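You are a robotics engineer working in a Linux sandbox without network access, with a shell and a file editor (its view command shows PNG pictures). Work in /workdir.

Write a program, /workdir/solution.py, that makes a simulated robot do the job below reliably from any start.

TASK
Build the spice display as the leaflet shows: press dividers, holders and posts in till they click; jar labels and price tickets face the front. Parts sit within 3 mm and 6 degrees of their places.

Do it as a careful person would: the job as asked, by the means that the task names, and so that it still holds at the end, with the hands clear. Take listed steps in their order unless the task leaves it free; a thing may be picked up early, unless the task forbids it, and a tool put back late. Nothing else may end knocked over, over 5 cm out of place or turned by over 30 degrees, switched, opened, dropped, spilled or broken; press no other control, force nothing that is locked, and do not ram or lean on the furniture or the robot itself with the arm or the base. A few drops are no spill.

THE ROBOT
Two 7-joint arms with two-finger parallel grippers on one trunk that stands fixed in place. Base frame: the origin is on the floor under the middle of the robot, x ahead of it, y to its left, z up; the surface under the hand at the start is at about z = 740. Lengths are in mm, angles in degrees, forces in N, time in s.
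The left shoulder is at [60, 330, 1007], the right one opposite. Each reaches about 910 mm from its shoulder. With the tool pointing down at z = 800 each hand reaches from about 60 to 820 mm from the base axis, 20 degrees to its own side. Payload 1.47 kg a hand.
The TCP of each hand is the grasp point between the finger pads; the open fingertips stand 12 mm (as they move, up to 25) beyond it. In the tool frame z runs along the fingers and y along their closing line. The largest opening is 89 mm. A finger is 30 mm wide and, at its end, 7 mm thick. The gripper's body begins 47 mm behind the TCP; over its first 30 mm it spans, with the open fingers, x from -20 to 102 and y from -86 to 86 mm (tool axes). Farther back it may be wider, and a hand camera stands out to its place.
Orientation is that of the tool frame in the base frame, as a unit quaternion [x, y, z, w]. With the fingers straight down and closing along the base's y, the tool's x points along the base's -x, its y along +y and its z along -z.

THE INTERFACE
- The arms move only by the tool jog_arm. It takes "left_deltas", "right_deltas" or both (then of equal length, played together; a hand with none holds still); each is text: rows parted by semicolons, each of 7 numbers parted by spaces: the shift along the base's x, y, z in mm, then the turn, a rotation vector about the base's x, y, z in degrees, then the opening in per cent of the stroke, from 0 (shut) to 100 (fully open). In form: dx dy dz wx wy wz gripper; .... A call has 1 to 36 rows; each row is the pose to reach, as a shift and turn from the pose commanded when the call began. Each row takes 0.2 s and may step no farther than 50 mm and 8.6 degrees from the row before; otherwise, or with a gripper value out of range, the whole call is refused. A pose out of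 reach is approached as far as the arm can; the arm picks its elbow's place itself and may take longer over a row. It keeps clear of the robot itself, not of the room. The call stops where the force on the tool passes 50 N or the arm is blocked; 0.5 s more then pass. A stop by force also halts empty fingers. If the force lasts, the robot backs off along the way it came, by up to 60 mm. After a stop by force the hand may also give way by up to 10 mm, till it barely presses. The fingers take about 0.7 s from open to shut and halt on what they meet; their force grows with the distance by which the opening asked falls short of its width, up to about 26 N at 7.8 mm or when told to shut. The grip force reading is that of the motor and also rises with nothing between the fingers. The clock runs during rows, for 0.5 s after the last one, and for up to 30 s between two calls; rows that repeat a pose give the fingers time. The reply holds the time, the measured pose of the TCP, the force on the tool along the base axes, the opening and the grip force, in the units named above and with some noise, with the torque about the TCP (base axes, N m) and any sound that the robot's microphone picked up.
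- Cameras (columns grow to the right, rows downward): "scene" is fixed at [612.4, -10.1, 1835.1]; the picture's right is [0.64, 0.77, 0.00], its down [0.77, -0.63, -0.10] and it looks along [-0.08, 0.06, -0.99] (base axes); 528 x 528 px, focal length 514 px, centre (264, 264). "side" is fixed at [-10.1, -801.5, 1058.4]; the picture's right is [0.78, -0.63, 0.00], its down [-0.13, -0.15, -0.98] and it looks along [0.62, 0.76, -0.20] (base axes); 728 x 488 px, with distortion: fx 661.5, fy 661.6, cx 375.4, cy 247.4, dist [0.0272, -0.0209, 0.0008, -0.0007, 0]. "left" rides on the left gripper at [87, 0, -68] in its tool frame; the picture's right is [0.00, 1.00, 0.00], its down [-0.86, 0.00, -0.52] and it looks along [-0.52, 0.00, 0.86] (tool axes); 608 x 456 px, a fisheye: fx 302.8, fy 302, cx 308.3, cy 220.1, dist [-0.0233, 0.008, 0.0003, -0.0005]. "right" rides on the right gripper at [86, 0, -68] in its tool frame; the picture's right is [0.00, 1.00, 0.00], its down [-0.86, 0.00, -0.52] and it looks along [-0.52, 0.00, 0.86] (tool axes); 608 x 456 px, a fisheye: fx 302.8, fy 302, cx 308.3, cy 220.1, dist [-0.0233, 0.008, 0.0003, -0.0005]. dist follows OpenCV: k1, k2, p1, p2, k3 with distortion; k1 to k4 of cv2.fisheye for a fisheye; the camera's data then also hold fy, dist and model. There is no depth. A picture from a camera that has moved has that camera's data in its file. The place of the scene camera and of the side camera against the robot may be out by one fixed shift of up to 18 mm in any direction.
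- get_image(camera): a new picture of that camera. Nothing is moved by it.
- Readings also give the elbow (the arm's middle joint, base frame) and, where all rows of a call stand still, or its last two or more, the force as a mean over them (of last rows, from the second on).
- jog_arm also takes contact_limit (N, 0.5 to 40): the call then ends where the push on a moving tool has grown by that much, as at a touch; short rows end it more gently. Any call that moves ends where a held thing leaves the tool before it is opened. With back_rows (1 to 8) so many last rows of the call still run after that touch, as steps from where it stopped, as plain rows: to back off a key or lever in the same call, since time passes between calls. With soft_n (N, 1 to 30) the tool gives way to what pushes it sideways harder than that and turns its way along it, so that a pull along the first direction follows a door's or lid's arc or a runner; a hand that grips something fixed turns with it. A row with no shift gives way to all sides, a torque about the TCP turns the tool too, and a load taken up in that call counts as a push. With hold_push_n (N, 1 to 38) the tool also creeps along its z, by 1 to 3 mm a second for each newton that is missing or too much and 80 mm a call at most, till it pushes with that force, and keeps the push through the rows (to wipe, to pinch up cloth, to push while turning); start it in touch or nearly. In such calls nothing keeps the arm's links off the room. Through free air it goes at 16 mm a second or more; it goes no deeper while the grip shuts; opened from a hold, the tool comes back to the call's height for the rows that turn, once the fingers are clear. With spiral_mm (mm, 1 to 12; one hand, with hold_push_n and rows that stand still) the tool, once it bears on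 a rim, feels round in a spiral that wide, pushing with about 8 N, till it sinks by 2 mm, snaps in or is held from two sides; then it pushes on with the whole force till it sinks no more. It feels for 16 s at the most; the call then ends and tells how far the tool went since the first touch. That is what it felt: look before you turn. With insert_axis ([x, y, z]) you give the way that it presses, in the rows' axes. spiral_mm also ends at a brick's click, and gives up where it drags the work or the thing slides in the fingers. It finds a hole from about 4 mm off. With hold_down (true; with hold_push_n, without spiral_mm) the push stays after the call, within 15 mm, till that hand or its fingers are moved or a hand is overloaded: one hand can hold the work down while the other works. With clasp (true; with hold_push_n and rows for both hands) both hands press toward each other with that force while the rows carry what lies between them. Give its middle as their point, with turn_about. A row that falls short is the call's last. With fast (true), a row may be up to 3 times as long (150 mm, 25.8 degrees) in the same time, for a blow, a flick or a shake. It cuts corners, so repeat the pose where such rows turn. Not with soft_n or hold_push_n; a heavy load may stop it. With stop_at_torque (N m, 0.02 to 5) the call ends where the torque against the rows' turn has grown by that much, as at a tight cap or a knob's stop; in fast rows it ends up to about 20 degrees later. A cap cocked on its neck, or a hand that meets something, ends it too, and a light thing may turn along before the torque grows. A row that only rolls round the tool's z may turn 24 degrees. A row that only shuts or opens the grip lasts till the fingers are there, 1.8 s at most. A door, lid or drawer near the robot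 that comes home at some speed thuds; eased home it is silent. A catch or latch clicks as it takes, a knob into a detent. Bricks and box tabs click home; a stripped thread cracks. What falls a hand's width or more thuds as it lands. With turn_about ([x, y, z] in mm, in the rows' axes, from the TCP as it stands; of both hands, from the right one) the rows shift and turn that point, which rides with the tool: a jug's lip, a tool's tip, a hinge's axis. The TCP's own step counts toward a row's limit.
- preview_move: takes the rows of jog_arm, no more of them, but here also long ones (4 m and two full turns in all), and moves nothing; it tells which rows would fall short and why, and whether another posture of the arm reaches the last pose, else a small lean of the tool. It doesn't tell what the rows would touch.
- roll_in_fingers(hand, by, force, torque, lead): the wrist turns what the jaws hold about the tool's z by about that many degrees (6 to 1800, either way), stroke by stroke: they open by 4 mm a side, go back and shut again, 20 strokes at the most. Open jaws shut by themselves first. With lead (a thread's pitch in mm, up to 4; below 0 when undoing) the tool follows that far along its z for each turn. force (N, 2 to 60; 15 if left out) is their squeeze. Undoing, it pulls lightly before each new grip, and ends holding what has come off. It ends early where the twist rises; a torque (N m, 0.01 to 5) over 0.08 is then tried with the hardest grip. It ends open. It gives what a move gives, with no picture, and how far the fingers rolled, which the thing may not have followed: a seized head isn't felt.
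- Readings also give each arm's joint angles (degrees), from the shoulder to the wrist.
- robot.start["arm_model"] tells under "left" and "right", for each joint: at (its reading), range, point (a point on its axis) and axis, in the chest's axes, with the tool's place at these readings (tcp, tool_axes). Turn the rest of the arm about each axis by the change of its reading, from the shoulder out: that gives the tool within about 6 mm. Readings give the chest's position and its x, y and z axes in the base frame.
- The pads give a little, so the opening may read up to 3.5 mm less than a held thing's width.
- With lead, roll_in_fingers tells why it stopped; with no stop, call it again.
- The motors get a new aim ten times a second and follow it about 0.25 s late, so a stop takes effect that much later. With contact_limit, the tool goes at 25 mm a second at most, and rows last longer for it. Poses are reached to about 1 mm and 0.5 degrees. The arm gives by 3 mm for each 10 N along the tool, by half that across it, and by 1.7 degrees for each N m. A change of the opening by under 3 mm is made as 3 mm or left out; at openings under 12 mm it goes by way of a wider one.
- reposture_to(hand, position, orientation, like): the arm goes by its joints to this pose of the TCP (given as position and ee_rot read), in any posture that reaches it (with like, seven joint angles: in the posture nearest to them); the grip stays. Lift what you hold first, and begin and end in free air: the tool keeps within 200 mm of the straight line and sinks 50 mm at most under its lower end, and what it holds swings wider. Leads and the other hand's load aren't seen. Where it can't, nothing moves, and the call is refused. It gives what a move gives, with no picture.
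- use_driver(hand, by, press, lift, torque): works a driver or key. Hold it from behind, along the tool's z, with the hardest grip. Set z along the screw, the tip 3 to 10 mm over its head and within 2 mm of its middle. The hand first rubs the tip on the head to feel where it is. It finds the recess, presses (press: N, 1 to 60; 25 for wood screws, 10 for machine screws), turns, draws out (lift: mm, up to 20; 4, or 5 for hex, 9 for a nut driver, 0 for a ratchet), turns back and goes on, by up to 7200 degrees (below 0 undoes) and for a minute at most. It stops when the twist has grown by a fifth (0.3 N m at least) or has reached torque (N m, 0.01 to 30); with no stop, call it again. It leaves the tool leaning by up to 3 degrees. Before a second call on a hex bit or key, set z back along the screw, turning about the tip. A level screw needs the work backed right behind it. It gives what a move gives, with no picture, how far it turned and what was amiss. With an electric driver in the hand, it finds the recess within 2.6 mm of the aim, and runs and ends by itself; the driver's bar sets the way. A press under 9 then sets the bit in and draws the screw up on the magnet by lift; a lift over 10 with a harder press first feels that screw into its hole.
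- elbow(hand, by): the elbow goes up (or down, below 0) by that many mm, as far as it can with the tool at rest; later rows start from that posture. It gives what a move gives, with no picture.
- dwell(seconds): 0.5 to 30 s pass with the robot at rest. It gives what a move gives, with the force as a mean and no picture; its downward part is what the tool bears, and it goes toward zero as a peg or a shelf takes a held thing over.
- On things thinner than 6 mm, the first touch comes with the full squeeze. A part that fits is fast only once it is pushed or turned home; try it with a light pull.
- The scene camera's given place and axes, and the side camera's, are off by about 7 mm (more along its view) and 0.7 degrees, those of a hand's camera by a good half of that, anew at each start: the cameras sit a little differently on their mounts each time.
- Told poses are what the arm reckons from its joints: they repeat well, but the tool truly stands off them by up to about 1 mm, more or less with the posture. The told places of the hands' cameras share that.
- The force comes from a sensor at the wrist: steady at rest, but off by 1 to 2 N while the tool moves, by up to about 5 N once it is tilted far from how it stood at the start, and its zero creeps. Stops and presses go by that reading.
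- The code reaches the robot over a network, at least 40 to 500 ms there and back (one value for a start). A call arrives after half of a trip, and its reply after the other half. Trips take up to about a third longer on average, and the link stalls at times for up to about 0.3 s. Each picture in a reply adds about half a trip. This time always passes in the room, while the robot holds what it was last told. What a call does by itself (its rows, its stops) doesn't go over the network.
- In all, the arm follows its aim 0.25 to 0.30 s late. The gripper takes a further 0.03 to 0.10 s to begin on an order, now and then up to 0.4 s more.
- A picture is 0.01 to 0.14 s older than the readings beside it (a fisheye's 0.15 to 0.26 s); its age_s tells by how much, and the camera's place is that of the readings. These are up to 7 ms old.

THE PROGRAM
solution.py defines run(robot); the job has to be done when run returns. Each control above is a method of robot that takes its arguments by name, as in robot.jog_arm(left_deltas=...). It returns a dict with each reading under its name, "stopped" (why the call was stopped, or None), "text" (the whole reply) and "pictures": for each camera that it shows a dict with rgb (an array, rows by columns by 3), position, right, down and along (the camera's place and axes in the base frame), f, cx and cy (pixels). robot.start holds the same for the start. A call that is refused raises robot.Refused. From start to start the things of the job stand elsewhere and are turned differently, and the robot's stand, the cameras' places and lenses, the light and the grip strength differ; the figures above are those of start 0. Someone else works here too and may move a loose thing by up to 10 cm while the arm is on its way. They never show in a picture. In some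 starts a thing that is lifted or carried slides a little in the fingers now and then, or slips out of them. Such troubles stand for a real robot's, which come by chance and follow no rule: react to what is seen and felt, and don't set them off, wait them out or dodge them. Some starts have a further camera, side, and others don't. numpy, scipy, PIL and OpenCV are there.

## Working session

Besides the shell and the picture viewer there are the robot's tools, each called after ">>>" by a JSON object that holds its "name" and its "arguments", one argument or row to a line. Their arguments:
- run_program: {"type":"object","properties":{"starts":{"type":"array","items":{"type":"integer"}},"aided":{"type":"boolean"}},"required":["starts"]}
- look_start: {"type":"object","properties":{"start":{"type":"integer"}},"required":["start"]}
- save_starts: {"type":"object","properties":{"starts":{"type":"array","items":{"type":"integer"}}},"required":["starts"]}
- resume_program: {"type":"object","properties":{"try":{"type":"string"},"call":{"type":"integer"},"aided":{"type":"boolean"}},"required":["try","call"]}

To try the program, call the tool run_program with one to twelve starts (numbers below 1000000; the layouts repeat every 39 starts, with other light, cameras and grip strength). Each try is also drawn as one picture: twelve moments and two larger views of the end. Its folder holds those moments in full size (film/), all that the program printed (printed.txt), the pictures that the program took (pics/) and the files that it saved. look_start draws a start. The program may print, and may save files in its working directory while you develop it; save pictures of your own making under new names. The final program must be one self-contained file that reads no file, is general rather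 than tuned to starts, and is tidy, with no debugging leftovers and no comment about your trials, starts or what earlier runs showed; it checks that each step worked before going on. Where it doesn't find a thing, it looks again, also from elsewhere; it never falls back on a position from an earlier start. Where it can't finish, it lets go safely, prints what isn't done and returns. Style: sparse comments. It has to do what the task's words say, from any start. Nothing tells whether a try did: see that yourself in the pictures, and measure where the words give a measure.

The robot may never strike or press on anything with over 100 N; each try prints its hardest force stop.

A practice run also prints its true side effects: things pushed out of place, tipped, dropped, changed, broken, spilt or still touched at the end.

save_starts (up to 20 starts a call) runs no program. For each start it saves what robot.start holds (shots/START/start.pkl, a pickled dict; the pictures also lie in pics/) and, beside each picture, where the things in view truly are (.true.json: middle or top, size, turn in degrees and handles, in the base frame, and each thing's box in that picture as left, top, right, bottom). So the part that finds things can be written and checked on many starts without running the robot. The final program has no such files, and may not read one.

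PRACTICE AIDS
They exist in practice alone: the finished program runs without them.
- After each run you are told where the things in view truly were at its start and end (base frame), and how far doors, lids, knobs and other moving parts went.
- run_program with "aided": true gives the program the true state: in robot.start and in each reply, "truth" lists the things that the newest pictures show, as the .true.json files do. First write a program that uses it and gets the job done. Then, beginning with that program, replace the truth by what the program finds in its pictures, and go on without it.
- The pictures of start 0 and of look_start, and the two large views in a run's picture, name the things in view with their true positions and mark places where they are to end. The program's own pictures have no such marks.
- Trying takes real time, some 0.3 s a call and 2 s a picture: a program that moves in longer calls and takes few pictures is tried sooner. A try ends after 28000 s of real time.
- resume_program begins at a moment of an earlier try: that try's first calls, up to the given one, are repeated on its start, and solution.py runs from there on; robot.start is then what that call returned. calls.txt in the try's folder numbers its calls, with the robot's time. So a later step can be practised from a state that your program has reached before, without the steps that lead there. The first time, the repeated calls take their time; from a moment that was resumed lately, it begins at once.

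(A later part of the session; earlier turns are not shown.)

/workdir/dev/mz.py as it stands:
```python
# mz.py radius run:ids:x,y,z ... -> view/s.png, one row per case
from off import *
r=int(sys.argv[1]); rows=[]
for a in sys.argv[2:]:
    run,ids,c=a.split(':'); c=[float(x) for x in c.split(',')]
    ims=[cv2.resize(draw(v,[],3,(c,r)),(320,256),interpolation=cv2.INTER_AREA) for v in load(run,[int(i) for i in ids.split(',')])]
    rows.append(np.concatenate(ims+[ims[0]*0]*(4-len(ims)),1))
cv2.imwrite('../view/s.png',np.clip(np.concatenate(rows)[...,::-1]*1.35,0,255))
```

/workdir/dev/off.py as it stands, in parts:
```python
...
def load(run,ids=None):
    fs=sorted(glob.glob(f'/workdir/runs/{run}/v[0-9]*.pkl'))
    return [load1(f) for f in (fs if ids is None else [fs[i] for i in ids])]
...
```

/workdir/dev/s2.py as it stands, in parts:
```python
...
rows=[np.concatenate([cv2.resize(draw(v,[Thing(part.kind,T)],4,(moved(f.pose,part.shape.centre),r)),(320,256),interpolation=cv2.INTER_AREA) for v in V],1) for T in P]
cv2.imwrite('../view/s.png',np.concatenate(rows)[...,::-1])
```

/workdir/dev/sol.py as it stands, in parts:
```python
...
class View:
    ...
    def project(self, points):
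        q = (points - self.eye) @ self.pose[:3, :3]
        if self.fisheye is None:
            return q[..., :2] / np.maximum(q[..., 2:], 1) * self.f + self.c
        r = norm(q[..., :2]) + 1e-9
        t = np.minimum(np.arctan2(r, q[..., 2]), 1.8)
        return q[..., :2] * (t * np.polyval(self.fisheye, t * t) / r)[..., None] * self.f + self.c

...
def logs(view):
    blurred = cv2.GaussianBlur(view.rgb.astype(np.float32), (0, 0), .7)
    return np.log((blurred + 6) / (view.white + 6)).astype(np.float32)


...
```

```bash
cd /workdir; cat src/b_vision3.py
```

```text
# ---------------------------------------------------------------- print

def paper(view, points, normals, others):
    """How much like white paper a face looks at those points, and how much each reading counts."""
    uv = view.project(points)
    facing = np.clip((unit(view.eye - points) * normals).sum(1) - .15, 0, 1)
    seen = view.inside(uv) & (facing > 0)
    seen[seen] = unhidden(view.eye, points[seen], others + view.blockers, 1.5)
    L = sample(logs(view), uv)
    tint = np.hypot(L[:, 0] - L[:, 1], L[:, 1] - L[:, 2] - .03)
    return soft(-tint, -.19, .07), facing * seen * 200 / norm(view.eye - points)


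# How much paler than the coloured band above it a label's field is, in a mix of channels that is 1 at half way.
PALER = {'red': (-2.9, 1.75, 1.15), 'yellow': (-1.3, -1.3, 2.6), 'green': (6, -8.6, 2.6)}
CLEAR = 3.2


def label_turn(jar, T, views, others):
    """The turn about the jar's axis that brings its front onto the label's middle, and how clearly that is seen."""
    degrees = np.arange(0, 360, 2.)
    normals = heading(degrees + 180)
    points = moved(T, normals[:, None] * 23.2 + np.outer((48, 50, 52, 22, 27, 32, 36, 40), Z))
    votes = 0
    for view in views:
        uv = view.project(points)
        seen = view.inside(uv) & unhidden(view.eye, points.reshape(-1, 3), others + view.blockers, 1.5).reshape(-1, 8)
        pale = np.ma.array(sample(logs(view), uv) @ PALER[jar.colour], mask=~seen)
        label = soft(np.ma.median(pale[:, 3:], 1) - np.ma.median(pale[:, :3], 1), 1, .4) - .5
        towards = view.eye - points[:, 4]
        votes += label.filled(0) * np.clip((unit(towards) * (normals @ T[:3, :3].T)).sum(1) - .2, 0, .5) * 400 / np.maximum(norm(towards), 150)
    score = np.clip(LABEL - abs(wrap(degrees - degrees[:, None])), -1, 1) @ votes
    best = degrees[score.argmax()]
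    return wrap(best), score.max() - score[abs(wrap(degrees - best)) > 12].max()


def label_end(T, views, others):
    """The small turn about a jar's axis that brings the end of its label's white field onto the one seen; 0 if none is."""
    degrees = np.arange(-13, 13.1, .5)
    drops, whole = np.zeros(len(degrees)), 0
    for view, side in itertools.product(views, (1, -1)):
        normals = heading(180 + side * LABEL + degrees)
        points = moved(T, normals[:, None] * 23.2 + np.outer(np.arange(21, 43), Z))
        uv, towards = view.project(points), view.eye - points.mean((0, 1))
        rows = (view.inside(uv) & unhidden(view.eye, points.reshape(-1, 3), others + view.blockers, 1).reshape(len(uv), -1)).all(0)
        facing = unit(towards) @ T[:3, :3] @ unit(normals.mean(0))
        if facing > .5 and rows.any():
            blue, weight = np.exp(sample(logs(view), uv[:, rows])[..., 2]).mean(1), rows.sum() * facing * 200 / norm(towards)
            drops, whole = drops - weight * side * np.gradient(blue) / blue.max(), whole + weight
    drops = ndimage.gaussian_filter1d(drops, 2)
    if whole < 1.5 or drops.max() < .02 * whole:
        return 0.0
    peak = np.maximum(drops - .6 * drops.max(), 0) * (abs(degrees - degrees[drops.argmax()]) < 5)
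    return degrees @ peak / peak.sum()


def facing_label(jar, T, views, others):
    """The pose T turned to match the jar's label, and how clearly that is seen."""
    degrees, margin = label_turn(jar, T, views, others)
    T = T @ flat(0, 0, 0, degrees)
    return T @ flat(0, 0, 0, label_end(T, views, others)), margin


def same_outline(thing, T):
    """The pose T of a ticket or the sign, and those that differ from it only by the print."""
    middle = pose(thing.shape.centre)
    return [T] + [T @ middle @ pose(R=turn(axis, 180)) @ inv(middle) for axis in (X, Y, Z)[:3 if thing.kind == 'ticket' else 1]]


def upright_print(thing, T, views, others):
    """Of the poses with the same outline as T, the one that matches the print, and how clearly."""
    faces, field = ((-6, 6), (34, 43)) if thing.kind == 'sign' else ((-1,), (5, 19))
    grid = np.array([(0, y, z) for y in np.linspace(-.6, .6, 17) * thing.shape.hi[1] for z in np.linspace(*field, 5)])
    options = []
    for U in same_outline(thing, T):
        readings = [paper(view, moved(U, grid + x * X), np.sign(x) * U[:3, 0], others) for view in views for x in faces]
        options.append((sum((white - .3) @ weight for white, weight in readings), U))
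    (best, U), (second, _) = sorted(options, key=lambda option: -option[0])[:2]
    return U if best > options[0][0] + 1 else T, best - second


def lane_colours(leaflet, views, others):
    """The colours of the three lanes from the left, as the leaflet's plan shows them; None if it is unclear."""
    face = leaflet.pose @ pose(R=turn(Y, 30))
    points = moved(face, [(-1, y + d, z) for y in (-81, -104.5, -128) for d in (-3, 0, 3) for z in (28, 34, 40, 46, 52)])
    votes = np.zeros((3, 3))
    for view in views:
        uv = view.project(points)
        seen = view.inside(uv) & unhidden(view.eye, points, others + view.blockers, 2)
        L = sample(logs(view), uv)
        a, b = L[:, 0] - L[:, 1], L[:, 1] - L[:, 2]
        votes += (seen * np.array([a > .3, (b > .5) & (abs(a - .1) < .2), a < -.15])).reshape(3, 3, -1).sum(2)
    (best, order), (second, _) = sorted((-votes[order, range(3)].sum(), order) for order in itertools.permutations(range(3)))[:2]
    note('lanes', votes.ravel())  #dev
    return [COLOURS[i] for i in order] if second - best > 8 and votes[order, range(3)].min() > 3 else None


# ---------------------------------------------------------------- search

# The axes of a part that can point up when it is at rest, each with the turns that look different.
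RESTS = {'divider': [(Z, 180), (Y, 360)], 'post': [(Z, 1), (X, 360)], 'ticket': [(Z, 180), (X, 360)],
         'holder': [(Z, 180), (X, 360), (-Z, 180), (Y, 360)], 'jar': [(Z, 1), (X, 360), (-Z, 1)], 'sign': [(Z, 180), (X, 180)]}
ROUND = ('jar', 'post')


def floor_under(point, things, table):
    for thing in things:
        if thing.kind in FLOORS and (abs(moved(inv(thing.pose), point)[:2]) < thing.shape.hi[:2]).all():
            return thing.pose[2, 3]
    return table


def level_map(views, maps, centre, reach, step):
    """The mean of the views' maps on the level of centre, and the points it was taken at."""
    ticks = np.arange(-reach, reach + 1, step)
    grid = centre + np.stack(np.meshgrid(ticks, ticks, [0], indexing='ij'), -1)[:, :, 0]
    return sum(sample(E, view.project(grid)) for view, E in zip(views, maps)) / len(views), grid


def guesses(blotch, others, table, centre, reach):
    """Poses at rest, within reach of centre, wherever a patch of the thing's colour could be it."""
    shape, kind, poses = blotch.thing.shape, blotch.thing.kind, []
    painted = shape.skin[shape.skin[:, 2] > PAINTED_FROM.get(kind, -99), :3].mean(0)
    ring = abs(norm(np.stack(np.indices((91, 91)), -1) - 45) * 3 - min(shape.radius, 60) - 15) < 10
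    for up, period in RESTS[kind]:
        R = turn(X, 180) if up[2] < 0 else turn(np.cross(up, Z), 90)
        height = (R @ painted)[2] - (shape.corners @ up).min()
        E, grid = level_map(blotch.views, [m[0] for m in blotch.maps], np.r_[centre[:2], table + 8 + height], reach + 90, 3)
        E = (cv2.GaussianBlur(E, (0, 0), np.sort(shape.hi - shape.lo)[1] / 13)
             - 2 * cv2.filter2D(np.maximum(E, 0), -1, ring / ring.sum()))
        tops = np.argwhere((E == ndimage.maximum_filter(E, 7)) & (norm((grid - centre)[..., :2]) < reach))
        for i, j in sorted(tops, key=lambda top: -E[tuple(top)])[:8]:
            point = np.r_[grid[i, j, :2], floor_under(grid[i, j], others, table) + height]
            poses += [flat(*point, yaw) @ pose(-R @ painted, R) for yaw in range(0, period, 15)]
    return np.reshape(poses, (-1, 4, 4))


def levelled(T, up):
    """The axes of T, turned by the least that makes that direction of its own point up."""
    return Rotation.align_vectors([Z], [T[:3, :3] @ up])[0].as_matrix() @ T[:3, :3]


def at_rest(thing, T, others, table):
    """The nearest pose in which the thing lies or stands flat on what is under it."""
    up = max((axis * s for axis, _ in RESTS[thing.kind] for s in (1, -1)), key=lambda axis: T[2, :3] @ axis)
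    if thing.kind in ROUND and abs(T[2, 2]) < .7:
        up = unit(T[2, :3] * (1, 1, 0))
    R, centre = levelled(T, up), moved(T, thing.shape.centre)
    U = pose(centre - R @ thing.shape.centre, R)
    U[2, 3] = floor_under(centre, others, table) - (thing.shape.corners @ up).min()
    return U


class Sighting:
    """A thing fitted to the views from a first guess, with how far the pictures bear it out."""

    def __init__(self, blotch, others, start, spread):
        if blotch.thing.kind in ROUND and start[2, 2] > .9:
            spread = (*spread[:5], 0)
        self.pose, self.met, self.length = fit(blotch.thing, blotch.views, others, spread, start=start)
        if blotch.thing.kind == 'post' and self.pose[2, 2] < .99:
            self.pose = self.pose @ flat(0, 0, 0, np.degrees(np.arctan2(*self.pose[2, 1::-1])))
        self.share, self.spill = blotch.share(self.pose), blotch.spill(self.pose)
        self.worth = self.met + .5 * self.share - .6 * self.spill - 15 / (self.length + 15)
        if self.pose[2, 2] < .99:
            points = moved(self.pose, blotch.thing.shape.points)
            self.worth -= max(-min(t.distance(points, 0) for t in others) - 3, 0) / 10
        note('sight', blotch.thing, self.pose, self.met, self.length, self.share, self.spill, self.worth)  #dev


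def let_down(shape, poses, others, table):
    """The poses lowered or raised till they touch what is under them."""
    cell = lambda points: (points[..., :2] - poses[0, :2, 3]) / 2 + 150
    tops = np.full((300, 300), table, np.float32)
    solids = [moved(t.pose, prism.corners) for t in others if t.kind != 'leaflet' for prism in t.shape.prisms]
    for corners in sorted(solids, key=lambda corners: corners[:, 2].max()):
        cv2.fillConvexPoly(tops, cv2.convexHull(np.int32(cell(corners))), corners[:, 2].max())
    points = RNG.permutation(shape.points)[:200] @ poses[:, :3, :3].transpose(0, 2, 1) + poses[:, None, :3, 3]
    poses[:, 2, 3] -= (points[..., 2] - sample(tops, cell(points))).min(1)
    return poses


def tumbled(shape, seed, others, table, count=3000):
    """Random poses round the seed, half of them turned much as it is, on or a little sunk into what is under them."""
    scatter = lambda lo, hi: RNG.standard_normal((count, 3)) * RNG.uniform(lo, hi, (count, 1))
    twists = np.c_[scatter(1, 12 + shape.radius / 4), scatter(0, 25)]
    twists[::2, 3:] = Rotation.random(count // 2, RNG).as_rotvec(degrees=True)
    poses = let_down(shape, nudged(seed, moved(seed, shape.centre), np.eye(3), twists), others, table)
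    poses[:, 2, 3] -= RNG.uniform(-18, 18, count).clip(0)
    return poses


def best_of(blotch, others, poses, count, per_place, tilt=1):
    """Sightings from the likeliest few of the poses that differ from each other."""
    shape, chosen, is_round = blotch.thing.shape, [], blotch.thing.kind in ROUND
    score, whole = blotch(poses)
    for T in poses[np.argsort(-score / np.sqrt(whole + 1))[:600]]:
        near = [U for U in chosen if norm(moved(U, shape.centre) - moved(T, shape.centre)) < shape.radius]
        alike = any(T[:3, 2] @ U[:3, 2] > .8 and (is_round or abs(T[:3, 0] @ U[:3, 0]) > .8) for U in near)
        if len(chosen) < count and len(near) < per_place and not alike:
            chosen.append(T)
    chosen = [blotch.improve(T, (5 + shape.radius / 10,) * 2 + (2 + tilt / 4, tilt, tilt, 8)) for T in chosen]
    spread = (2.5, 2.5, 1.3 + tilt / 8, 1.2 + tilt / 3, 1.2 + tilt / 3, 4)
    return [Sighting(blotch, others, T, spread) for T in chosen if blotch.share(T) > 0]


def search(thing, views, others, table, centre, reach):
    """The best sighting of the thing within reach of centre, or None."""
    blotch, shape, found = Blotch(thing, views, others), thing.shape, []
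    best = lambda: max(found, key=lambda sighting: sighting.worth)
    for count, per_place in ((5, 2), (6, 6)):
        if len(poses := guesses(blotch, others, table, centre, reach)):
            found += best_of(blotch, others, poses, count, per_place)
        if found:
            centre, reach = moved(best().pose, shape.centre), shape.radius * .6
    if len(views) > 2 and (thing.hints or found and best().worth < 1):
        fallen = [let_down(shape, np.array([T]), others, table)[0] for T in thing.hints[-1:]]
        found += [Sighting(blotch, others, T, (3,) * 6) for T in thing.hints + fallen]
        for seed in fallen + [best().pose]:
            found += best_of(blotch, others, tumbled(shape, seed, others, table), 5, 4, tilt=9)
        for i in range(16):
            T = sorted(found, key=lambda sighting: -sighting.worth)[i % 2].pose
            T = nudged(T, moved(T, shape.centre), np.eye(3), RNG.standard_normal((1, 6)) * (2, 2, 2, 6, 6, 6))[0]
            found.append(Sighting(blotch, others, T, (3, 3, 3, 7, 7, 7)))
    if not found:
        return None
    wide = 3 + shape.radius / 15
    for _ in range(2):
        found.append(Sighting(blotch, others, best().pose, (wide, wide, 3, 4, 4, 4)))
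    if thing.kind in PRESSED:
        flip = pose(shape.hi[2] * Z, turn(Y, 180))
        found += [Sighting(blotch, others, best().pose @ flip @ pose(h * Z), (2, 2, 2, 2, 2, 2)) for h in (0, shape.lo[2])]
    resting = Sighting(blotch, others, at_rest(thing, best().pose, others, table), (2, 2, .3, .3, .3, 3))
    return resting if resting.worth > best().worth - .07 else best()


def find_mats(views, base, table):
    """Rough places of the blue mats, taken to face roughly the way that the base does."""
    E, grid = level_map(views, [evidence(view, 'blue', [base]) for view in views], np.r_[base.pose[:2, 3], table + TABLE_TO_MAT], 700, 5)
    best = []
    for yaw in yaw_of(base.pose) + np.arange(-60, 61, 3):
        x, y = (np.stack(np.indices((101, 101)) * 5. - 250, -1) @ turn(Z, yaw)[:2, :2]).transpose(2, 0, 1)
        outside = np.maximum(abs(x) - 145, abs(y) - 120)
        S = cv2.filter2D(E, -1, ((outside < 0) * 1. - (abs(outside - 15) < 15)).astype(np.float32), borderType=cv2.BORDER_CONSTANT)
        best += [(S[i, j], flat(*grid[i, j], yaw)) for i, j in np.argwhere((S == ndimage.maximum_filter(S, 41)) & (S > 500))]
    mats = []
    for _, T in sorted(best, key=lambda option: -option[0]):
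        if all(norm((T - U)[:3, 3]) > 220 for U in mats):
            mats.append(T)
    return mats[:2]


def find_leaflet(views, others, base, table):
    """The leaflet behind the base: a pale face that rises from bare table."""
    leaflet = Thing('leaflet')
    poses = np.array([base.pose @ flat(x, y, table - base.pose[2, 3], yaw) for x in range(100, 400, 12)
                      for y in range(-300, 301, 20) for yaw in range(-32, 33, 4)])
    face = [(.58 * z, y, z) for z in (8, 20, 45, 80) for y in np.linspace(-195, 195, 9)]
    beside = [(x, y, 0) for x in (-10, -25) for y in np.linspace(-195, 195, 9)] + [(x, y, 0) for x in (0, 20, 40) for y in (-235, 235)]
    points = np.array(face + beside) @ poses[:, :3, :3].transpose(0, 2, 1) + poses[:, None, :3, 3]
    signs = np.r_[np.ones(len(face)), np.full(len(beside), -1.5)]
    score = sum(sample(evidence(view, 'pale', others), view.project(points)) @ signs for view in views)
    fits = [fit(leaflet, views, others, (8, 14, 0, 0, 0, 2), start=T) for T in poses[np.argsort(-score)[:4]]]
    leaflet.pose, met, _ = max(fits, key=lambda result: result[1])
    return leaflet, met
```

```bash
cd /workdir/dev; python3 mz.py 45 020_start1:68,69,70,91:545,62,768 020_start1:75,76,77,78:540,62,768 2>/dev/null; ls ../runs/020_start13/ | head -3; grep -n "^best holder\|^found holder" ../runs/020_start13/log.txt | tail -22 | cut -c1-120;  grep -n "^best holder" ../runs/020_start9/log.txt | head -3
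```

```text
calls.txt
film
film.png
1033:best holder (550.3 59.6 765.3 y0.1 t0.0) 0.92 [58, 59, 60, 61]
1034:found holder (550.3 59.6 765.3 y0.1 t0.0) 0.92
1215:best holder (556.7 -2.4 749.8 y-12.9 t3.0) 0.86 [68, 69, 70, 71]
1216:found holder (556.7 -2.4 749.8 y-12.9 t3.0) 0.86
1329:best holder (560.5 2.5 750.5 y-12.7 t5.4) 0.92 [72, 73, 74, 75]
1330:found holder (560.5 2.5 750.5 y-12.7 t5.4) 0.92
1455:best holder (562.0 2.5 750.0 y-14.5 t4.2) 0.8 [77, 78, 79, 80]
1561:best holder (560.8 2.6 765.2 y-13.8 t0.0) 0.82 [81, 82, 83, 84]
1562:found holder (560.8 2.6 765.2 y-13.8 t0.0) 0.82
1689:best holder (562.0 0.9 751.8 y-13.0 t7.3) 0.88 [86, 87, 88, 89]
1690:found holder (562.0 0.9 751.8 y-13.0 t7.3) 0.88
1731:best holder (657.6 7.5 765.2 y45.8 t0.0) 0.65 [90]
1840:best holder (561.6 0.9 752.6 y-13.1 t7.8) 0.95 [91, 92, 93, 94]
1841:found holder (561.6 0.9 752.6 y-13.1 t7.8) 0.95
1964:best holder (561.5 2.0 750.2 y-14.4 t0.2) 0.95 [96, 97, 98, 99]
1965:found holder (561.5 2.0 750.2 y-14.4 t0.2) 0.95
2089:best holder (563.8 2.0 750.3 y-13.9 t3.5) 0.88 [101, 102, 103, 104]
2090:found holder (563.8 2.0 750.3 y-13.9 t3.5) 0.88
902:best holder (658.0 116.7 763.2 y0.6 t90.7) 0.8 [43, 44, 45, 46]
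1006:best holder (666.2 92.4 778.4 y-90.0 t180.0) 0.64 [47, 48, 49, 50]
1116:best holder (581.9 83.1 788.9 y76.8 t104.9) 0.79 [51, 52, 53, 54]
```

View /workdir/view/s.png

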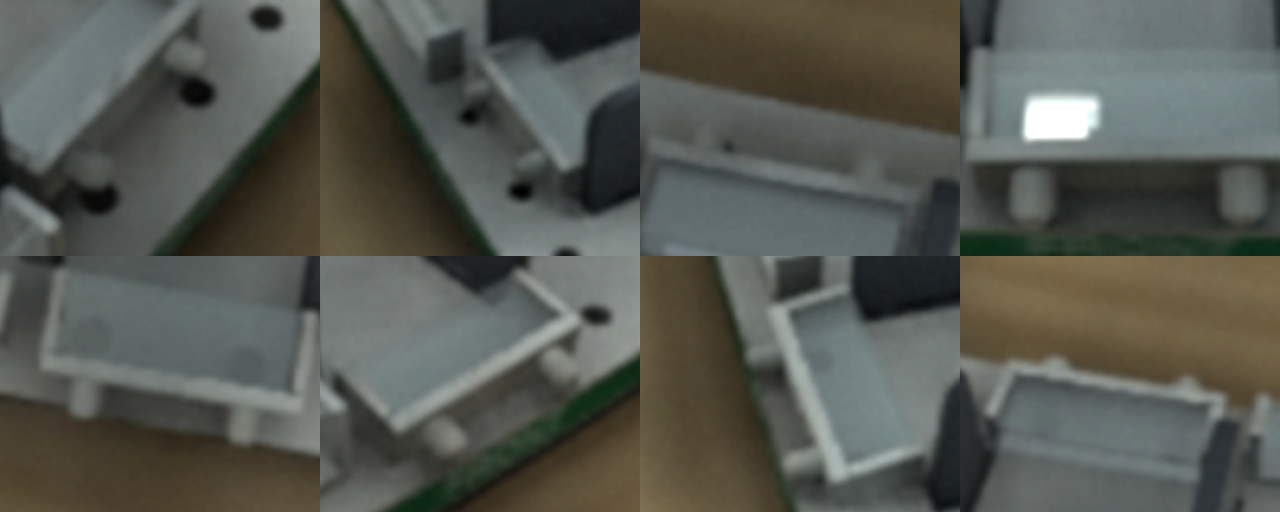

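```bash
cd /workdir; cat src/b_vision2.py
```

```text
# ---------------------------------------------------------------- colour

def soft(x, edge, width):
    return .5 + .5 * np.tanh((x - edge) / width)


@functools.lru_cache(8)
def logs(view):
    blurred = cv2.GaussianBlur(view.rgb.astype(np.float32), (0, 0), .7)
    return np.log((blurred + 6) / (view.white + 6)).astype(np.float32)


@functools.lru_cache(40)
def likeness(view, paint):
    """For each pixel, from 0 to 1, how like that paint it is; the base plate counts as white."""
    if paint == 'ground':
        return np.maximum(likeness(view, 'blue'), likeness(view, 'wood'))
    if paint == 'any':
        return 1 - likeness(view, 'ground')
    if paint == 'busy':
        grey = cv2.GaussianBlur(view.rgb.mean(2), (0, 0), .8)
        odd = abs(np.log((grey + 6) / (cv2.medianBlur(grey.astype(np.uint8), 25) + 6.5)))
        return soft(cv2.GaussianBlur(odd, (0, 0), 2), .06, .025).astype(np.float32)
    L = cv2.GaussianBlur(logs(view), (0, 0), .6)
    a, b, light = L[..., 0] - L[..., 1], L[..., 1] - L[..., 2], L.mean(2)
    grey = lambda width: soft(-abs(a + b + .03), -width, .06) * soft(-abs(a - b), -.22, .06)
    return {
        'red': lambda: soft(a, .48, .1),
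        'yellow': lambda: soft(b, .62, .12) * soft(-abs(a - .2), -.25, .08),
        'green': lambda: soft(b - a, .42, .1) * soft(-a, .2, .08),
        'blue': lambda: soft(-a - b, .31, .06) * soft(-b, .07, .05) * soft(light, -1.75, .15),
        'wood': lambda: soft(a + b, .28, .07) * soft(-abs(b - a - .1), -.22, .06) * soft(-b, -.52, .08) * soft(light, -1.5, .2),
        'white': lambda: grey(.2) * soft(light, -.6, .15),
        'pale': lambda: grey(.22) * soft(light, -1.15, .15),
        'dark': lambda: np.maximum(grey(.34) * soft(-light, 1.1, .15), soft(-light, 1.7, .15) * soft(-abs(a - b), -.3, .1)),
    }[paint]().astype(np.float32)


@functools.lru_cache(40)
def usable(view):
    """The pixels that lie inside the lens's field and are not taken up by the robot."""
    return view.inside(np.stack(np.indices(view.rgb.shape[:2])[::-1], -1), 1) & ~covered(view, view.blockers)


def covered(view, things, grow=2):
    """The pixels that the things take up."""
    mask = np.zeros(view.rgb.shape[:2], np.uint8)
    for thing in things:
        for prism in thing.shape.prisms:
            points = moved(thing.pose, prism.frame)
            ahead = unit(points - view.eye) @ view.pose[:3, 2]
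            if ahead.max() > .3:
                uv = view.project(points[ahead > -.1])
                cv2.fillConvexPoly(mask, cv2.convexHull(np.round(uv).astype(np.int32)), 1)
    return cv2.dilate(mask, np.ones((2 * grow + 1,) * 2, np.uint8)) > 0


def lined(view, things):
    """The pixels on and beside the edges of the things."""
    mask = np.zeros(view.rgb.shape[:2], np.uint8)
    for thing in things:
        edges = thing.shape.edges
        edges = edges[~thing.shape.hides_own(moved(inv(thing.pose), view.eye), edges[:, :3])]
        ends = edges[:, None, :3] + edges[:, None, 3:6] * edges[:, None, 12:] * [[-.5], [.5]]
        cv2.polylines(mask, np.round(view.project(moved(thing.pose, ends))).astype(np.int32), False, 1, 7)
    return mask > 0


def evidence(view, paint, others):
    """For each pixel: up to 1 for the paint, down to -1 for other paints and bare table, mat or base, 0 on other known things.

    On the white base, a pale thing shows only by its marks and shading.
    """
    bases = [t for t in others if t.kind == 'base']
    plate = covered(view, bases, 1)
    against = [likeness(view, 'wood')]
    if paint != 'blue':
        against += [likeness(view, 'blue'), plate * likeness(view, 'white')]
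    if paint in COLOURS:
        against += [likeness(view, colour) for colour in COLOURS if colour != paint]
    E = likeness(view, paint) - np.max(against, 0)
    if paint in ('pale', 'any'):
        E[plate] = ((2 * likeness(view, 'busy') - 1) * ~lined(view, bases))[plate]
    E[covered(view, [t for t in others if t.kind not in FLOORS])] = 0
    return E * usable(view)


def nudged(T, centre, frame, twists):
    """Poses T after each shift and turn (about centre), given in the axes of frame."""
    R = Rotation.from_rotvec(twists[:, 3:] @ frame.T, degrees=True).as_matrix()
    poses = np.tile(np.eye(4), (len(twists), 1, 1))
    poses[:, :3, :3] = R @ T[:3, :3]
    poses[:, :3, 3] = centre + twists[:, :3] @ frame.T + R @ (T[:3, 3] - centre)
    return poses


def maximise(score, size, rounds=7, count=200):
    """Cross-entropy search round 0, with a first spread of 1."""
    mean, root = np.zeros(size), np.eye(size)
    for _ in range(rounds):
        trials = mean + RNG.standard_normal((count, size)) @ root
        trials[0] = mean
        values = score(trials)
        best = trials[np.argsort(-values)[:count // 10]]
        root = np.linalg.cholesky(.75 * np.cov(best.T).reshape(size, size) + .25 * root.T @ root + 1e-9 * np.eye(size)).T
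        mean = best[:5].mean(0)
    return mean


class Blotch:
    """Judges poses of a thing by the colours that its faces would cover."""

    def __init__(self, thing, views, others):
        self.thing, self.views = thing, views
        self.alike = [t for t in others if t.kind == 'base' and thing.paint in ('pale', 'any')]
        skin = thing.shape.skin
        keep = np.random.default_rng(1).permutation(len(skin))[:260]
        self.skin, self.area = skin[keep], skin[keep, 6] * len(skin) / len(keep)
        self.main = self.skin[:, 2] > PAINTED_FROM.get(thing.kind, -99)
        self.maps = [[evidence(view, paint, others) for paint in (thing.paint, 'any')[:2 - self.main.all()]] for view in views]

    def __call__(self, poses):
        """For each pose, the area that speaks for it less that against, and the whole area in sight."""
        R = poses[:, :3, :3].transpose(0, 2, 1)
        points, normals = self.skin[:, :3] @ R + poses[:, None, :3, 3], self.skin[:, 3:6] @ R
        score = whole = 0
        for view, maps in zip(self.views, self.maps):
            facing = np.maximum((unit(view.eye - points) * normals).sum(2), 0) * self.area * np.where(self.main, 1, .15)
            uv = view.project(points)
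            E = np.where(self.main, sample(maps[0], uv), sample(maps[-1], uv))
            score, whole = score + (facing * E).sum(1), whole + (facing * abs(E)).sum(1)
        return score / len(self.views), whole / len(self.views)

    def share(self, T):
        """From -1 to 1: how far the colours agree with that pose; near 0 also where little of it is seen."""
        score, whole = self(T[None])
        return score[0] / (whole[0] + .02 * self.area.sum())

    def spill(self, T):
        """How much of the thing's paint lies close round it, as with a patch of something larger."""
        there = [Thing(self.thing.kind, T)]
        rings = [maps[0][covered(view, there, 7) & ~covered(view, there, 3) & ~covered(view, self.alike)]
                 for view, maps in zip(self.views, self.maps)]
        ring = np.concatenate(rings)
        return np.maximum(ring, 0).sum() / (abs(ring).sum() + 1)

    def improve(self, T, spread):
        centre, spread = moved(T, self.thing.shape.centre), np.array(spread, float)
        poses = lambda x: nudged(T, centre, np.eye(3), x * spread)
        pull = .001 * self.area.sum()
        return poses(maximise(lambda x: self(poses(x))[0] - pull * (x * x).sum(1), 6, count=120)[None])[0]


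# ---------------------------------------------------------------- edges

TRUST = 40


class Outline:
    """The edges of a thing that a view should show, and the image edges found across each of them."""

    def __init__(self, thing, T, view, others, moves, reach):
        edges = thing.shape.edges
        eye = moved(inv(T), view.eye)
        towards = eye - edges[:, :3]
        first, second = (edges[:, 6:9] * towards).sum(1) > 0, (edges[:, 9:12] * towards).sum(1) > 0
        bend = (edges[:, 6:9] * edges[:, 9:12]).sum(1)
        keep = (first != second) | (first & second & ((bend < .8) | (bend > .9999)))
        keep[keep] = ~thing.shape.hides_own(eye, edges[keep, :3])
        points = moved(T, edges[:, :3])
        keep[keep] = view.inside(view.project(points[keep]), 5)
        keep[keep] = unhidden(view.eye, points[keep], others, .3) & unhidden(view.eye, points[keep], view.blockers, 1.5)
        edges, points, rim = edges[keep], points[keep], (first != second)[keep]
        self.keep = keep  #dev
        uv = view.project(points)
        along = view.project(points + edges[:, 3:6] @ T[:3, :3].T) - uv
        self.weight = np.minimum(norm(along) * edges[:, 12], 8) / 4 * np.where(rim, 1, .6)
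        along = unit(along)
        across = along[:, ::-1] * (1, -1)
        outward = view.project(points + (edges[:, 6:9] + edges[:, 9:12]) @ T[:3, :3].T) - uv
        across *= np.where((across * outward).sum(1) < 0, -1, 1)[:, None]
        self.uv, self.across = uv, across  #dev
        self.slopes = np.stack([((view.project(moved(U, edges[:, :3])) - uv) * across).sum(1) for U in moves], 1) * 20
        steps = np.arange(-reach - 2, reach + 2.1, .5)
        line = uv[:, None] + across[:, None] * steps[:, None]
        profile = sum(sample(logs(view), line + along[:, None] * t) for t in (-2, -.7, .7, 2)) / 4
        change, contrast = (norm(values[:, 2:] - values[:, :-2]) for values in (np.exp(profile), profile[:, 1:-1]))
        before, here, after = change[:, :-2], change[:, 1:-1], change[:, 2:]
        strength = ((here > before) & (here >= after)) * (contrast ** 2 / (contrast ** 2 + .003 + .25 * contrast)) ** .7
        if thing.paint not in ('any', 'pale') or thing.kind == 'holder':
            inner = sample(likeness(view, thing.paint), line[:, 2:-2] - 1.5 * across[:, None])
            painted = rim & (edges[:, 2] > PAINTED_FROM.get(thing.kind, -99) - 1)
            strength *= np.where(painted[:, None], .45 + .75 * inner, 1)
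        place = steps[2:-2] + .25 * (before - after) / np.minimum(before - 2 * here + after, -1e-9)
        best = np.argsort(-strength, 1)[:, :6]
        self.found, self.strength = np.take_along_axis(place, best, 1), np.take_along_axis(strength, best, 1)


def fit(thing, views, others, spread, frame=np.eye(3), start=None, riders=()):
    """Lays the edges of the thing, and of riders fixed to it, on those in the views.

    spread tells how far off it may be, in mm and degrees along and about the frame's axes.
    Returns the pose, the share of the edges that was met, and the length of edge in sight (px).
    """
    start = thing.pose if start is None else start
    centre = moved(start, thing.shape.centre)
    basis = np.diag(np.array(spread, float))[np.array(spread) > 0]
    at = lambda x: nudged(start, centre, frame, np.atleast_2d(x) @ basis)
    x, size = np.zeros(len(basis)), len(basis)
    pixels = max(view.f[0] / norm(centre - view.eye) for view in views)
    wide = 2.2 * pixels * np.hypot(max(spread[:3]), np.radians(max(spread[3:])) * thing.shape.radius * .7)
    for scale, blur in ((1, 1.3), (.3, .9), (0, .7)):
        reach = int(np.clip(wide * scale + 3, 4, 30))
        outlines = [Outline(one, at(x)[0] @ link, view, [t for t in others if t is not one], at(x + np.eye(size) / 20) @ link, reach)
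                    for one, link in [(thing, np.eye(4))] + [(r, inv(thing.pose) @ r.pose) for r in riders] for view in views]
        weight, slopes, found, strength = (np.concatenate([getattr(o, name) for o in outlines])
                                           for name in ('weight', 'slopes', 'found', 'strength'))
        if (length := 4 * weight.sum()) < 16:
            return start, 0.0, 0.0
        # Neighbouring samples err together, so that long edges count for no more than this.
        weight *= min(1, TRUST / weight.sum())
        step = np.zeros(size)
        if scale:
            grid = np.arange(-reach - 3, reach + 3.1, .5)
            table = (strength[..., None] * np.exp(-.5 * ((grid - found[..., None]) / blur) ** 2)).max(1)
            rows = np.arange(len(table))

            def score(trials):
                index = np.clip(np.round((trials * scale @ slopes.T - grid[0]) * 2), 0, len(grid) - 1).astype(int)
                return table[rows, index] @ weight - .5 * ((x + trials * scale) ** 2).sum(1)

            step = scale * maximise(score, size, count=500)
        for _ in range(6):
            miss = found - (slopes @ step)[:, None]
            pull = strength * np.exp(-.5 * (miss / blur) ** 2)
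            pick = np.arange(len(miss)), pull.argmax(1)
            w = weight * pull[pick] / blur ** 2
            step += np.linalg.solve(slopes.T @ (w[:, None] * slopes) + np.eye(size), slopes.T @ (w * miss[pick]) - x - step)
        x = x + step
    met = weight @ (np.minimum(strength / .25, 1) * np.exp(-.5 * (miss / .9) ** 2)).max(1) / weight.sum()
    note('fit', thing, start, at(x)[0], met, length, [view.id for view in views])  #dev
    return at(x)[0], met, length
```

```bash
cd /workdir; sed -n '/^class Prism/,$p' src/a_shapes.py; cat dev/off.py
```

```text
class Prism:
    """A convex outline drawn out along one axis, with samples of its edges and faces."""

    def __init__(self, outline, lo, hi, axis=2, seen=True):
        a = np.asarray(outline, float)
        order = np.roll([0, 1, 2], axis + 1)
        lift = lambda q, h: np.c_[q, np.broadcast_to(h, len(q))][:, order]
        side = np.roll(a, -1, 0) - a
        out = lift(unit(side[:, ::-1] * [1, -1]), 0)
        up = np.eye(3)[axis]
        self.seen = seen
        self.corners = np.r_[lift(a, lo), lift(a, hi)]
        self.normals = np.r_[out, [up, -up]]
        self.offsets = (self.corners @ self.normals.T).max(0)
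        self.lines = []
        n = len(a)
        for i in range(n):
            j = (i + 1) % n
            self.lines.append((self.corners[i], self.corners[j], out[i], -up))
            self.lines.append((self.corners[n + i], self.corners[n + j], out[i], up))
            self.lines.append((self.corners[i], self.corners[n + i], out[i], out[i - 1]))
        self.plan = a, lo, hi, lift, out, up
        self.frame = np.concatenate([np.linspace(p, q, int(norm(q - p) // 30) + 2) for p, q, _, _ in self.lines])

    def skin(self, step):
        """Points on the faces with their normals and areas."""
        a, lo, hi, lift, out, up = self.plan
        ticks = lambda p, q: p + (q - p) * (np.arange(m := max(1, round((q - p) / step))) + .5) / m
        run = np.r_[0, np.cumsum(norm(np.roll(a, -1, 0) - a))]
        s, h = [g.ravel() for g in np.meshgrid(ticks(0, max(run[-1], 6 * step)), ticks(lo, hi))]
        s = s * run[-1] / max(run[-1], 6 * step)
        ring = np.stack([np.interp(s, run, np.r_[a[:, k], a[0, k]]) for k in (0, 1)], 1)
        parts = [(lift(ring, h), out[np.searchsorted(run, s) - 1], run[-1] * (hi - lo))]
        grid = np.stack(np.meshgrid(*map(ticks, a.min(0), a.max(0))), -1).reshape(-1, 2)
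        grid = grid[(lift(grid, lo) @ out.T <= self.offsets[:-2]).all(1)]
        area = cv2.contourArea(a.astype(np.float32))
        parts += [(lift(grid, h), np.tile(n, (len(grid), 1)), area) for h, n in ((hi, up), (lo, -up))]
        return np.concatenate([np.c_[p, n, np.full(len(p), w / len(p))] for p, n, w in parts])


def box(x, y, z, seen=True):
    x, y, z = [(-v, v) if np.isscalar(v) else sorted(v) for v in (x, y, z)]
    return Prism([(x[0], y[0]), (x[1], y[0]), (x[1], y[1]), (x[0], y[1])], *z, seen=seen)


def rod(radius, lo, hi, x=0, y=0, seen=True):
    n = 32 if radius > 12 else 16
    return Prism(heading(np.arange(n) * 360 / n)[:, :2] * radius * 1.004 + (x, y), lo, hi, seen=seen)


class Shape:
    """A union of prisms, some of which may be clear, with lines marked on it."""

    def __init__(self, prisms, step=4.0, marks=(), clear=()):
        self.opaque, prisms = len(prisms), [*prisms, *clear]
        self.normals = np.concatenate([p.normals for p in prisms])
        self.offsets = np.concatenate([p.offsets for p in prisms])
        self.first = np.cumsum([0] + [len(p.offsets) for p in prisms[:-1]])
        self.corners = np.concatenate([p.corners for p in prisms])
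        self.prisms = prisms
        self.lo, self.hi = self.corners.min(0), self.corners.max(0)
        self.centre, self.radius = (self.lo + self.hi) / 2, norm(self.hi - self.lo) / 2
        edges, rims = [], []
        for lines, seen in [(p.lines, p.seen) for p in prisms] + [(marks, True)]:
            for a, b, n1, n2 in lines:
                length = norm(b - a)
                m = max(1, round(length / step))
                points = a + (b - a) * ((np.arange(m) + .5) / m)[:, None]
                rims.append(points)
                if seen:
                    edges.append(np.c_[points, np.tile(np.r_[(b - a) / length, n1, n2, length / m], (m, 1))])
        edges = np.concatenate(edges)
        self.edges = edges[self.distance(edges[:, :3]) > -.2]
        skin = np.concatenate([p.skin(step) for p in prisms])
        self.skin = skin[self.distance(skin[:, :3] + .3 * skin[:, 3:6]) > 0]
        points = np.concatenate([self.corners] + rims + [self.skin[:, :3]])
        self.points = points[np.unique(np.round(points / (.8 * step)), axis=0, return_index=True)[1]]

    def distance(self, points):
        """Negative inside; outside, never more than the true distance."""
        return np.maximum.reduceat(points @ self.normals.T - self.offsets, self.first, axis=1).min(1)

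    def crossed(self, eye, points, grow, short):
        """Whether the line from the eye to a little short of each point passes through each prism."""
        d = points - eye
        slope = d @ self.normals.T
        slope[abs(slope) < 1e-9] = 1e-9
        t = (self.offsets + grow - self.normals @ eye) / slope
        enter = np.maximum.reduceat(np.where(slope < 0, t, 0), self.first, axis=1)
        leave = np.minimum.reduceat(np.where(slope > 0, t, (1 - short / norm(d))[:, None]), self.first, axis=1)
        return np.maximum(enter, 0) < leave

    def hides_own(self, eye, points):
        return self.crossed(eye, points, -.15, 1)[:, :self.opaque].any(1)


def drawn(corners, normal):
    """A closed line on a face."""
    corners = np.array(corners, float)
    return [(a, b, normal, normal) for a, b in zip(corners, np.roll(corners, 1, 0))]


def divider_outline():
    arc = heading(np.linspace(0, 90, 5))[:, :2] * 10
    return np.r_[[(0, -50)], arc[::-1] * (1, -1) + (29.5, -40), arc + (29.5, 40), [(0, 50)]]


# The kit, and its places as the leaflet's plan shows them.
TABLE_TO_MAT, TABLE_TO_BASE = 12, 18
PAINTED_FROM = {'jar': 67, 'ticket': 22}
FLOORS, PRESSED = ('base', 'parts mat', 'jar mat'), ('divider', 'post', 'holder')
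PAINTS = {'base': 'white', 'parts mat': 'blue', 'jar mat': 'blue', 'leaflet': 'pale', 'divider': 'dark', 'post': 'any',
          'holder': 'pale', 'sign': 'green'}
COLOURS, LANES, LABEL = ('red', 'yellow', 'green'), (58, 0, -58), 75.3
DIVIDER_PLACES = [(-8, y, 0) for y in (87, 29, -29, -87)]
POST_PLACES = [(68, y, 0) for y in (80, -80)]
HOLDER_X, JAR_ROWS, SIGN_PLACE, TICKET_Z = -70, (21, -31), (68, 0, 115), 3.8
HOLES = np.array([(HOLDER_X, y + d, 3.7) for y in LANES for d in (-16, 16)]
                 + [(x + d, y, 3.7) for x, y, _ in DIVIDER_PLACES for d in (-34, 34)]
                 + [(x, y, 4.7) for x, y, _ in POST_PLACES])
MAT_DIVIDERS = [(-80, y, 0) for y in (78, 26, -26, -78)]
MAT_POSTS = [(118.5, y, 10) for y in (60, -60)]
MAT_HOLDERS = [(15, y, 0) for y in (82, 0, -82)]
MAT_TICKETS = [(-100, y, 0) for y in (80, 0, -80)]

SHAPES = {
    'base': Shape([box(85, 110, (-9.7, 0)), box(85, 110, (-18, -9.7), seen=False), box((47.5, 52.8), 99.7, (0, 21.5))], 6,
                  [line for x, y, r in HOLES for line in drawn(heading(np.arange(12) * 30) * r * 1.05 + (x, y, 0), Z)]),
    'parts mat': Shape([box(145, 120, (-12, 0))] + [rod(10.5, 0, 34, x, y) for x, y, _ in MAT_POSTS], 8),
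    'jar mat': Shape([box(145, 120, (-12, 0))] + [box((x - 1, x + 1), 110, (0, 10)) for x in (-103, -97)], 8),
    'leaflet': Shape([Prism([(0, 0), (257, 148.5), (0, 185)], -210, 210, axis=1)], 12),
    'divider': Shape([Prism(divider_outline(), -2.35, 2.35, axis=1), box(50, 4.6, (0, .5))]
                     + [rod(3, -7.6, 0, x, 0) for x in (-34, 34)]),
    'post': Shape([rod(6.5, 0, 115.2), rod(3.9, 115.2, 132.4), rod(4, -9.6, 0)]),
    'holder': Shape([box(5.7, 23.2, (0, 3.6)), box(5.7, (23.2, 25.8), (0, 19.8)), box(5.7, (-25.8, -23.2), (0, 19.8))]
                    + [rod(2.85, -7.4, 0, 0, y) for y in (-16, 16)], 3,
                    clear=[box((s * 1.5, s * 4.9), 23.2, (3.6, 19.5)) for s in (-1, 1)]),
    'ticket': Shape([box(1, 21.9, (0, 35.6))], 3, drawn([(-1, 19.4, 2.6), (-1, 19.4, 21.5), (-1, -19.4, 21.5), (-1, -19.4, 2.6)], -X)),
    'jar': Shape([rod(21, 0, 1.4, seen=False), rod(22.7, 1.4, 67.1), rod(22.5, 67.1, 83.7)], 5),
    'sign': Shape([box(5.8, 74, (.7, 54.6)), rod(8.75, 0, 54.7, 0, 80), rod(8.75, 0, 54.7, 0, -80)], 5),
}


class Thing:
    """A part or fixture, and where it is believed to be (None while that is unknown)."""

    def __init__(self, kind, where=None, colour=None, shape=None):
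        self.kind, self.pose, self.colour = kind, where, colour
        self.shape = shape or SHAPES[kind]
        self.paint, self.placed = colour or PAINTS.get(kind), False
        self.last = self.origin = self.goal = None
        self.hints, self.views = [], []

    def __str__(self):
        return f'{self.colour} {self.kind}' if self.colour else self.kind

    @property
    def centre(self):
        return moved(self.pose, self.shape.centre)

    def lose(self):
        """Keeps of the pose only hints where to look: where it came from, where it was to go, and where it last was."""
        self.hints = [T for T in (self.origin, self.goal, self.pose) if T is not None]
        self.last, self.pose, self.placed = self.centre, None, False

    def distance(self, points, within=40.0):
        """The least distance of the points from the thing, if it is under within."""
        q = moved(inv(self.pose), points)
        q = q[((q > self.shape.lo - within) & (q < self.shape.hi + within)).all(1)]
        return min(self.shape.distance(q).min(), within) if len(q) else within


def fingertip(gap):
    """How far the fingertips stand beyond the TCP at this opening."""
    return np.interp(gap, [0, 13, 30, 49, 70, 89], [25, 25, 24, 22, 18, 12])


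@functools.cache
def gripper(gap, camera=True):
    """The hand in the tool frame, at a whole number of mm of opening."""
    tip, h = fingertip(gap), gap / 2
    knee = np.interp(gap, [0, 49, 89], [-34, -44, -60])
    prisms = [box(28, 52, (-90, -46)), box(37, 52, (-160, -90)), box((-60, -33), 22, (-122, -82))]
    if camera:
        prisms += [box((76, 113), 14, (-101, -65)), Prism([(-127, 37), (-115, 37), (-88, 85), (-98, 88)], -5, 5, axis=1)]
    for s in (-1, 1):
        finger = [(h, tip), (h + 7, tip), (h + 13, tip - 9), (h + 13, tip - 42), (h, tip - 42)]
        link = [(h + 2, tip - 42), (h + 2, -46), (h + 44, knee - 22), (h + 52, knee - 8), (h + 48, knee), (h + 14, tip - 42)]
        for outline, half in ((finger, 16), (link, 15)):
            prisms.append(Prism(cv2.convexHull(np.float32(outline) * np.float32((s, 1)))[:, 0], -half, half, axis=0))
    return Shape(prisms, 5)
# offline helpers: load recorded views, overlays
import sys, glob, json; sys.path.insert(0,'/workdir/dev')
from fake import *
from cam import sheet
_rig=Rig(Fake(0))
def load1(f):
    d=pickle.load(open(f,'rb')); v=View.__new__(View); v.__dict__.update(d); v.rgb=cv2.imdecode(d['jpg'],1); v.blockers=[]
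    for a,(T,q,gap,_) in zip(_rig.arms,d['arms']):
        a.pose,a.q,a.gap=T,q,gap; v.blockers+=a.bodies(camera=a.side!=d['name'])
    return v
def load(run,ids=None):
    fs=sorted(glob.glob(f'/workdir/runs/{run}/v[0-9]*.pkl'))
    return [load1(f) for f in (fs if ids is None else [fs[i] for i in ids])]
def things_of(v):
    out=[]
    for k,c,T,p in v.things:
        if k in SHAPES: t=Thing(k,T,c); t.placed=p; out.append(t)
    return out
def draw(v,things,scale=2,crop=None,flip=True):
    im=cv2.resize(v.rgb,None,fx=scale,fy=scale,interpolation=cv2.INTER_CUBIC)
    for t in things:
        if t.pose is None: continue
        E=t.shape.edges; T=inv(t.pose); eye=moved(T,v.eye); w=eye-E[:,:3]
        f1,f2=(E[:,6:9]*w).sum(1)>0,(E[:,9:12]*w).sum(1)>0; c=(E[:,6:9]*E[:,9:12]).sum(1)
        k=(f1!=f2)|(f1&f2&((c<.8)|(c>.9999))); P=E[k,:3]; P=P[~t.shape.hides_own(eye,P)]
        for u in v.project(moved(t.pose,P)): cv2.circle(im,tuple(np.round(((u+.5)*scale-.5)*4).astype(int)),2+scale,(255,0,255),-1,cv2.LINE_AA,2)
    if crop is not None:
        c,r=crop; u=(v.project(np.asarray(c,float))+.5)*scale; im=cv2.getRectSubPix(im,(int(2*r*scale),int(2*r*scale*.8)),tuple(map(float,np.round(u))))
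    return np.ascontiguousarray(im[::-1,::-1]) if flip and v.fisheye is not None else im
def set9():
    D=pickle.load(open('/workdir/dev/set9.pkl','rb'))
    for V,B in D.values():
        for v in V:
            for a,(T,q,gap,_) in zip(_rig.arms,v.arms): a.pose,a.q,a.gap=T,q,gap; v.blockers+=a.bodies(camera=a.side!=v.name)
    return D
NAMES={'header sign':('sign',None,27.5),'lane divider':('divider',None,16),'ticket holder':('holder',None,6),'red price ticket':('ticket','red',18),'yellow price ticket':('ticket','yellow',18),'green price ticket':('ticket','green',18),
 'chilli flake jar':('jar','red',42),'five spice jar':('jar','yellow',42),'green pepper jar':('jar','green',42)}
def true_things(truths):
    T={}
    for L in truths:
        for t in L or []: T[(t['name'],tuple(t['centre']))]=t
    out=[]
    for t in T.values():
        if t['name'] in NAMES:
            k,c,h=NAMES[t['name']]; x=Thing(k,flat(*t['centre'][:2],t['centre'][2]-h,t['yaw']+90),c); x.tilt=t['tilt']; x.mid=np.array(t['centre']); out.append(x)
    return out
def true_mats(things):
    d=[t for t in things if t.kind=='divider']; k=[t for t in things if t.kind=='ticket']
    return [Thing(n,flat(*np.mean([t.pose[:3,3] for t in L],0)[:2],752,yaw_of(L[0].pose))@flat(x,0,0)) for n,L,x in (('parts mat',d,80),('jar mat',k,100))]
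from cam import shots
def old(run,i,D):
    s=shots(run)[i]; v=View(s['pic']); h=s['cam']; ref=[w for w in D[0][0] if w.name==h][0]; L=s['last']
    v.anchor=pose(L[h+'_position'],v.pose[:3,:3]); v.pose=v.anchor@inv(ref.anchor)@ref.pose; v.white=ref.white; v.id=i; v.name=h
    for a in _rig.arms: a.read(L); v.blockers+=a.bodies(camera=a.side!=h)
    return v
```

```bash
cd /workdir/dev; cat > n1.py <<'E'
from off import *
rows=[]
for run,ids,c in (('020_start1',[68,69,70,75],(545,62,768)),('020_start13',[68,69,70,71],(560,2,768)),('020_start9',[51,52,53,54],(578,85,785))):
    V=load(run,ids); a=[];b=[];e=[]
    for v in V:
        L=cv2.GaussianBlur(logs(v),(0,0),1.2); u=v.project(np.array(c,float))
        crop=lambda im:cv2.resize(cv2.getRectSubPix(im.astype(np.float32),(120,90),tuple(map(float,u))),(300,225),interpolation=cv2.INTER_CUBIC)[::-1,::-1]
        a.append(crop(v.rgb)*1.5)
        t=(L[...,1]+L[...,2])/2-L[...,0]
        b.append(crop(np.repeat((128+t*1200)[...,None],3,2)))
    rows+=[np.concatenate(a,1),np.concatenate(b,1)]
cv2.imwrite('../view/s.png',np.clip(np.concatenate(rows)[...,::-1],0,255).astype(np.uint8))
E
python3 n1.py
```

```text
(no output)
```

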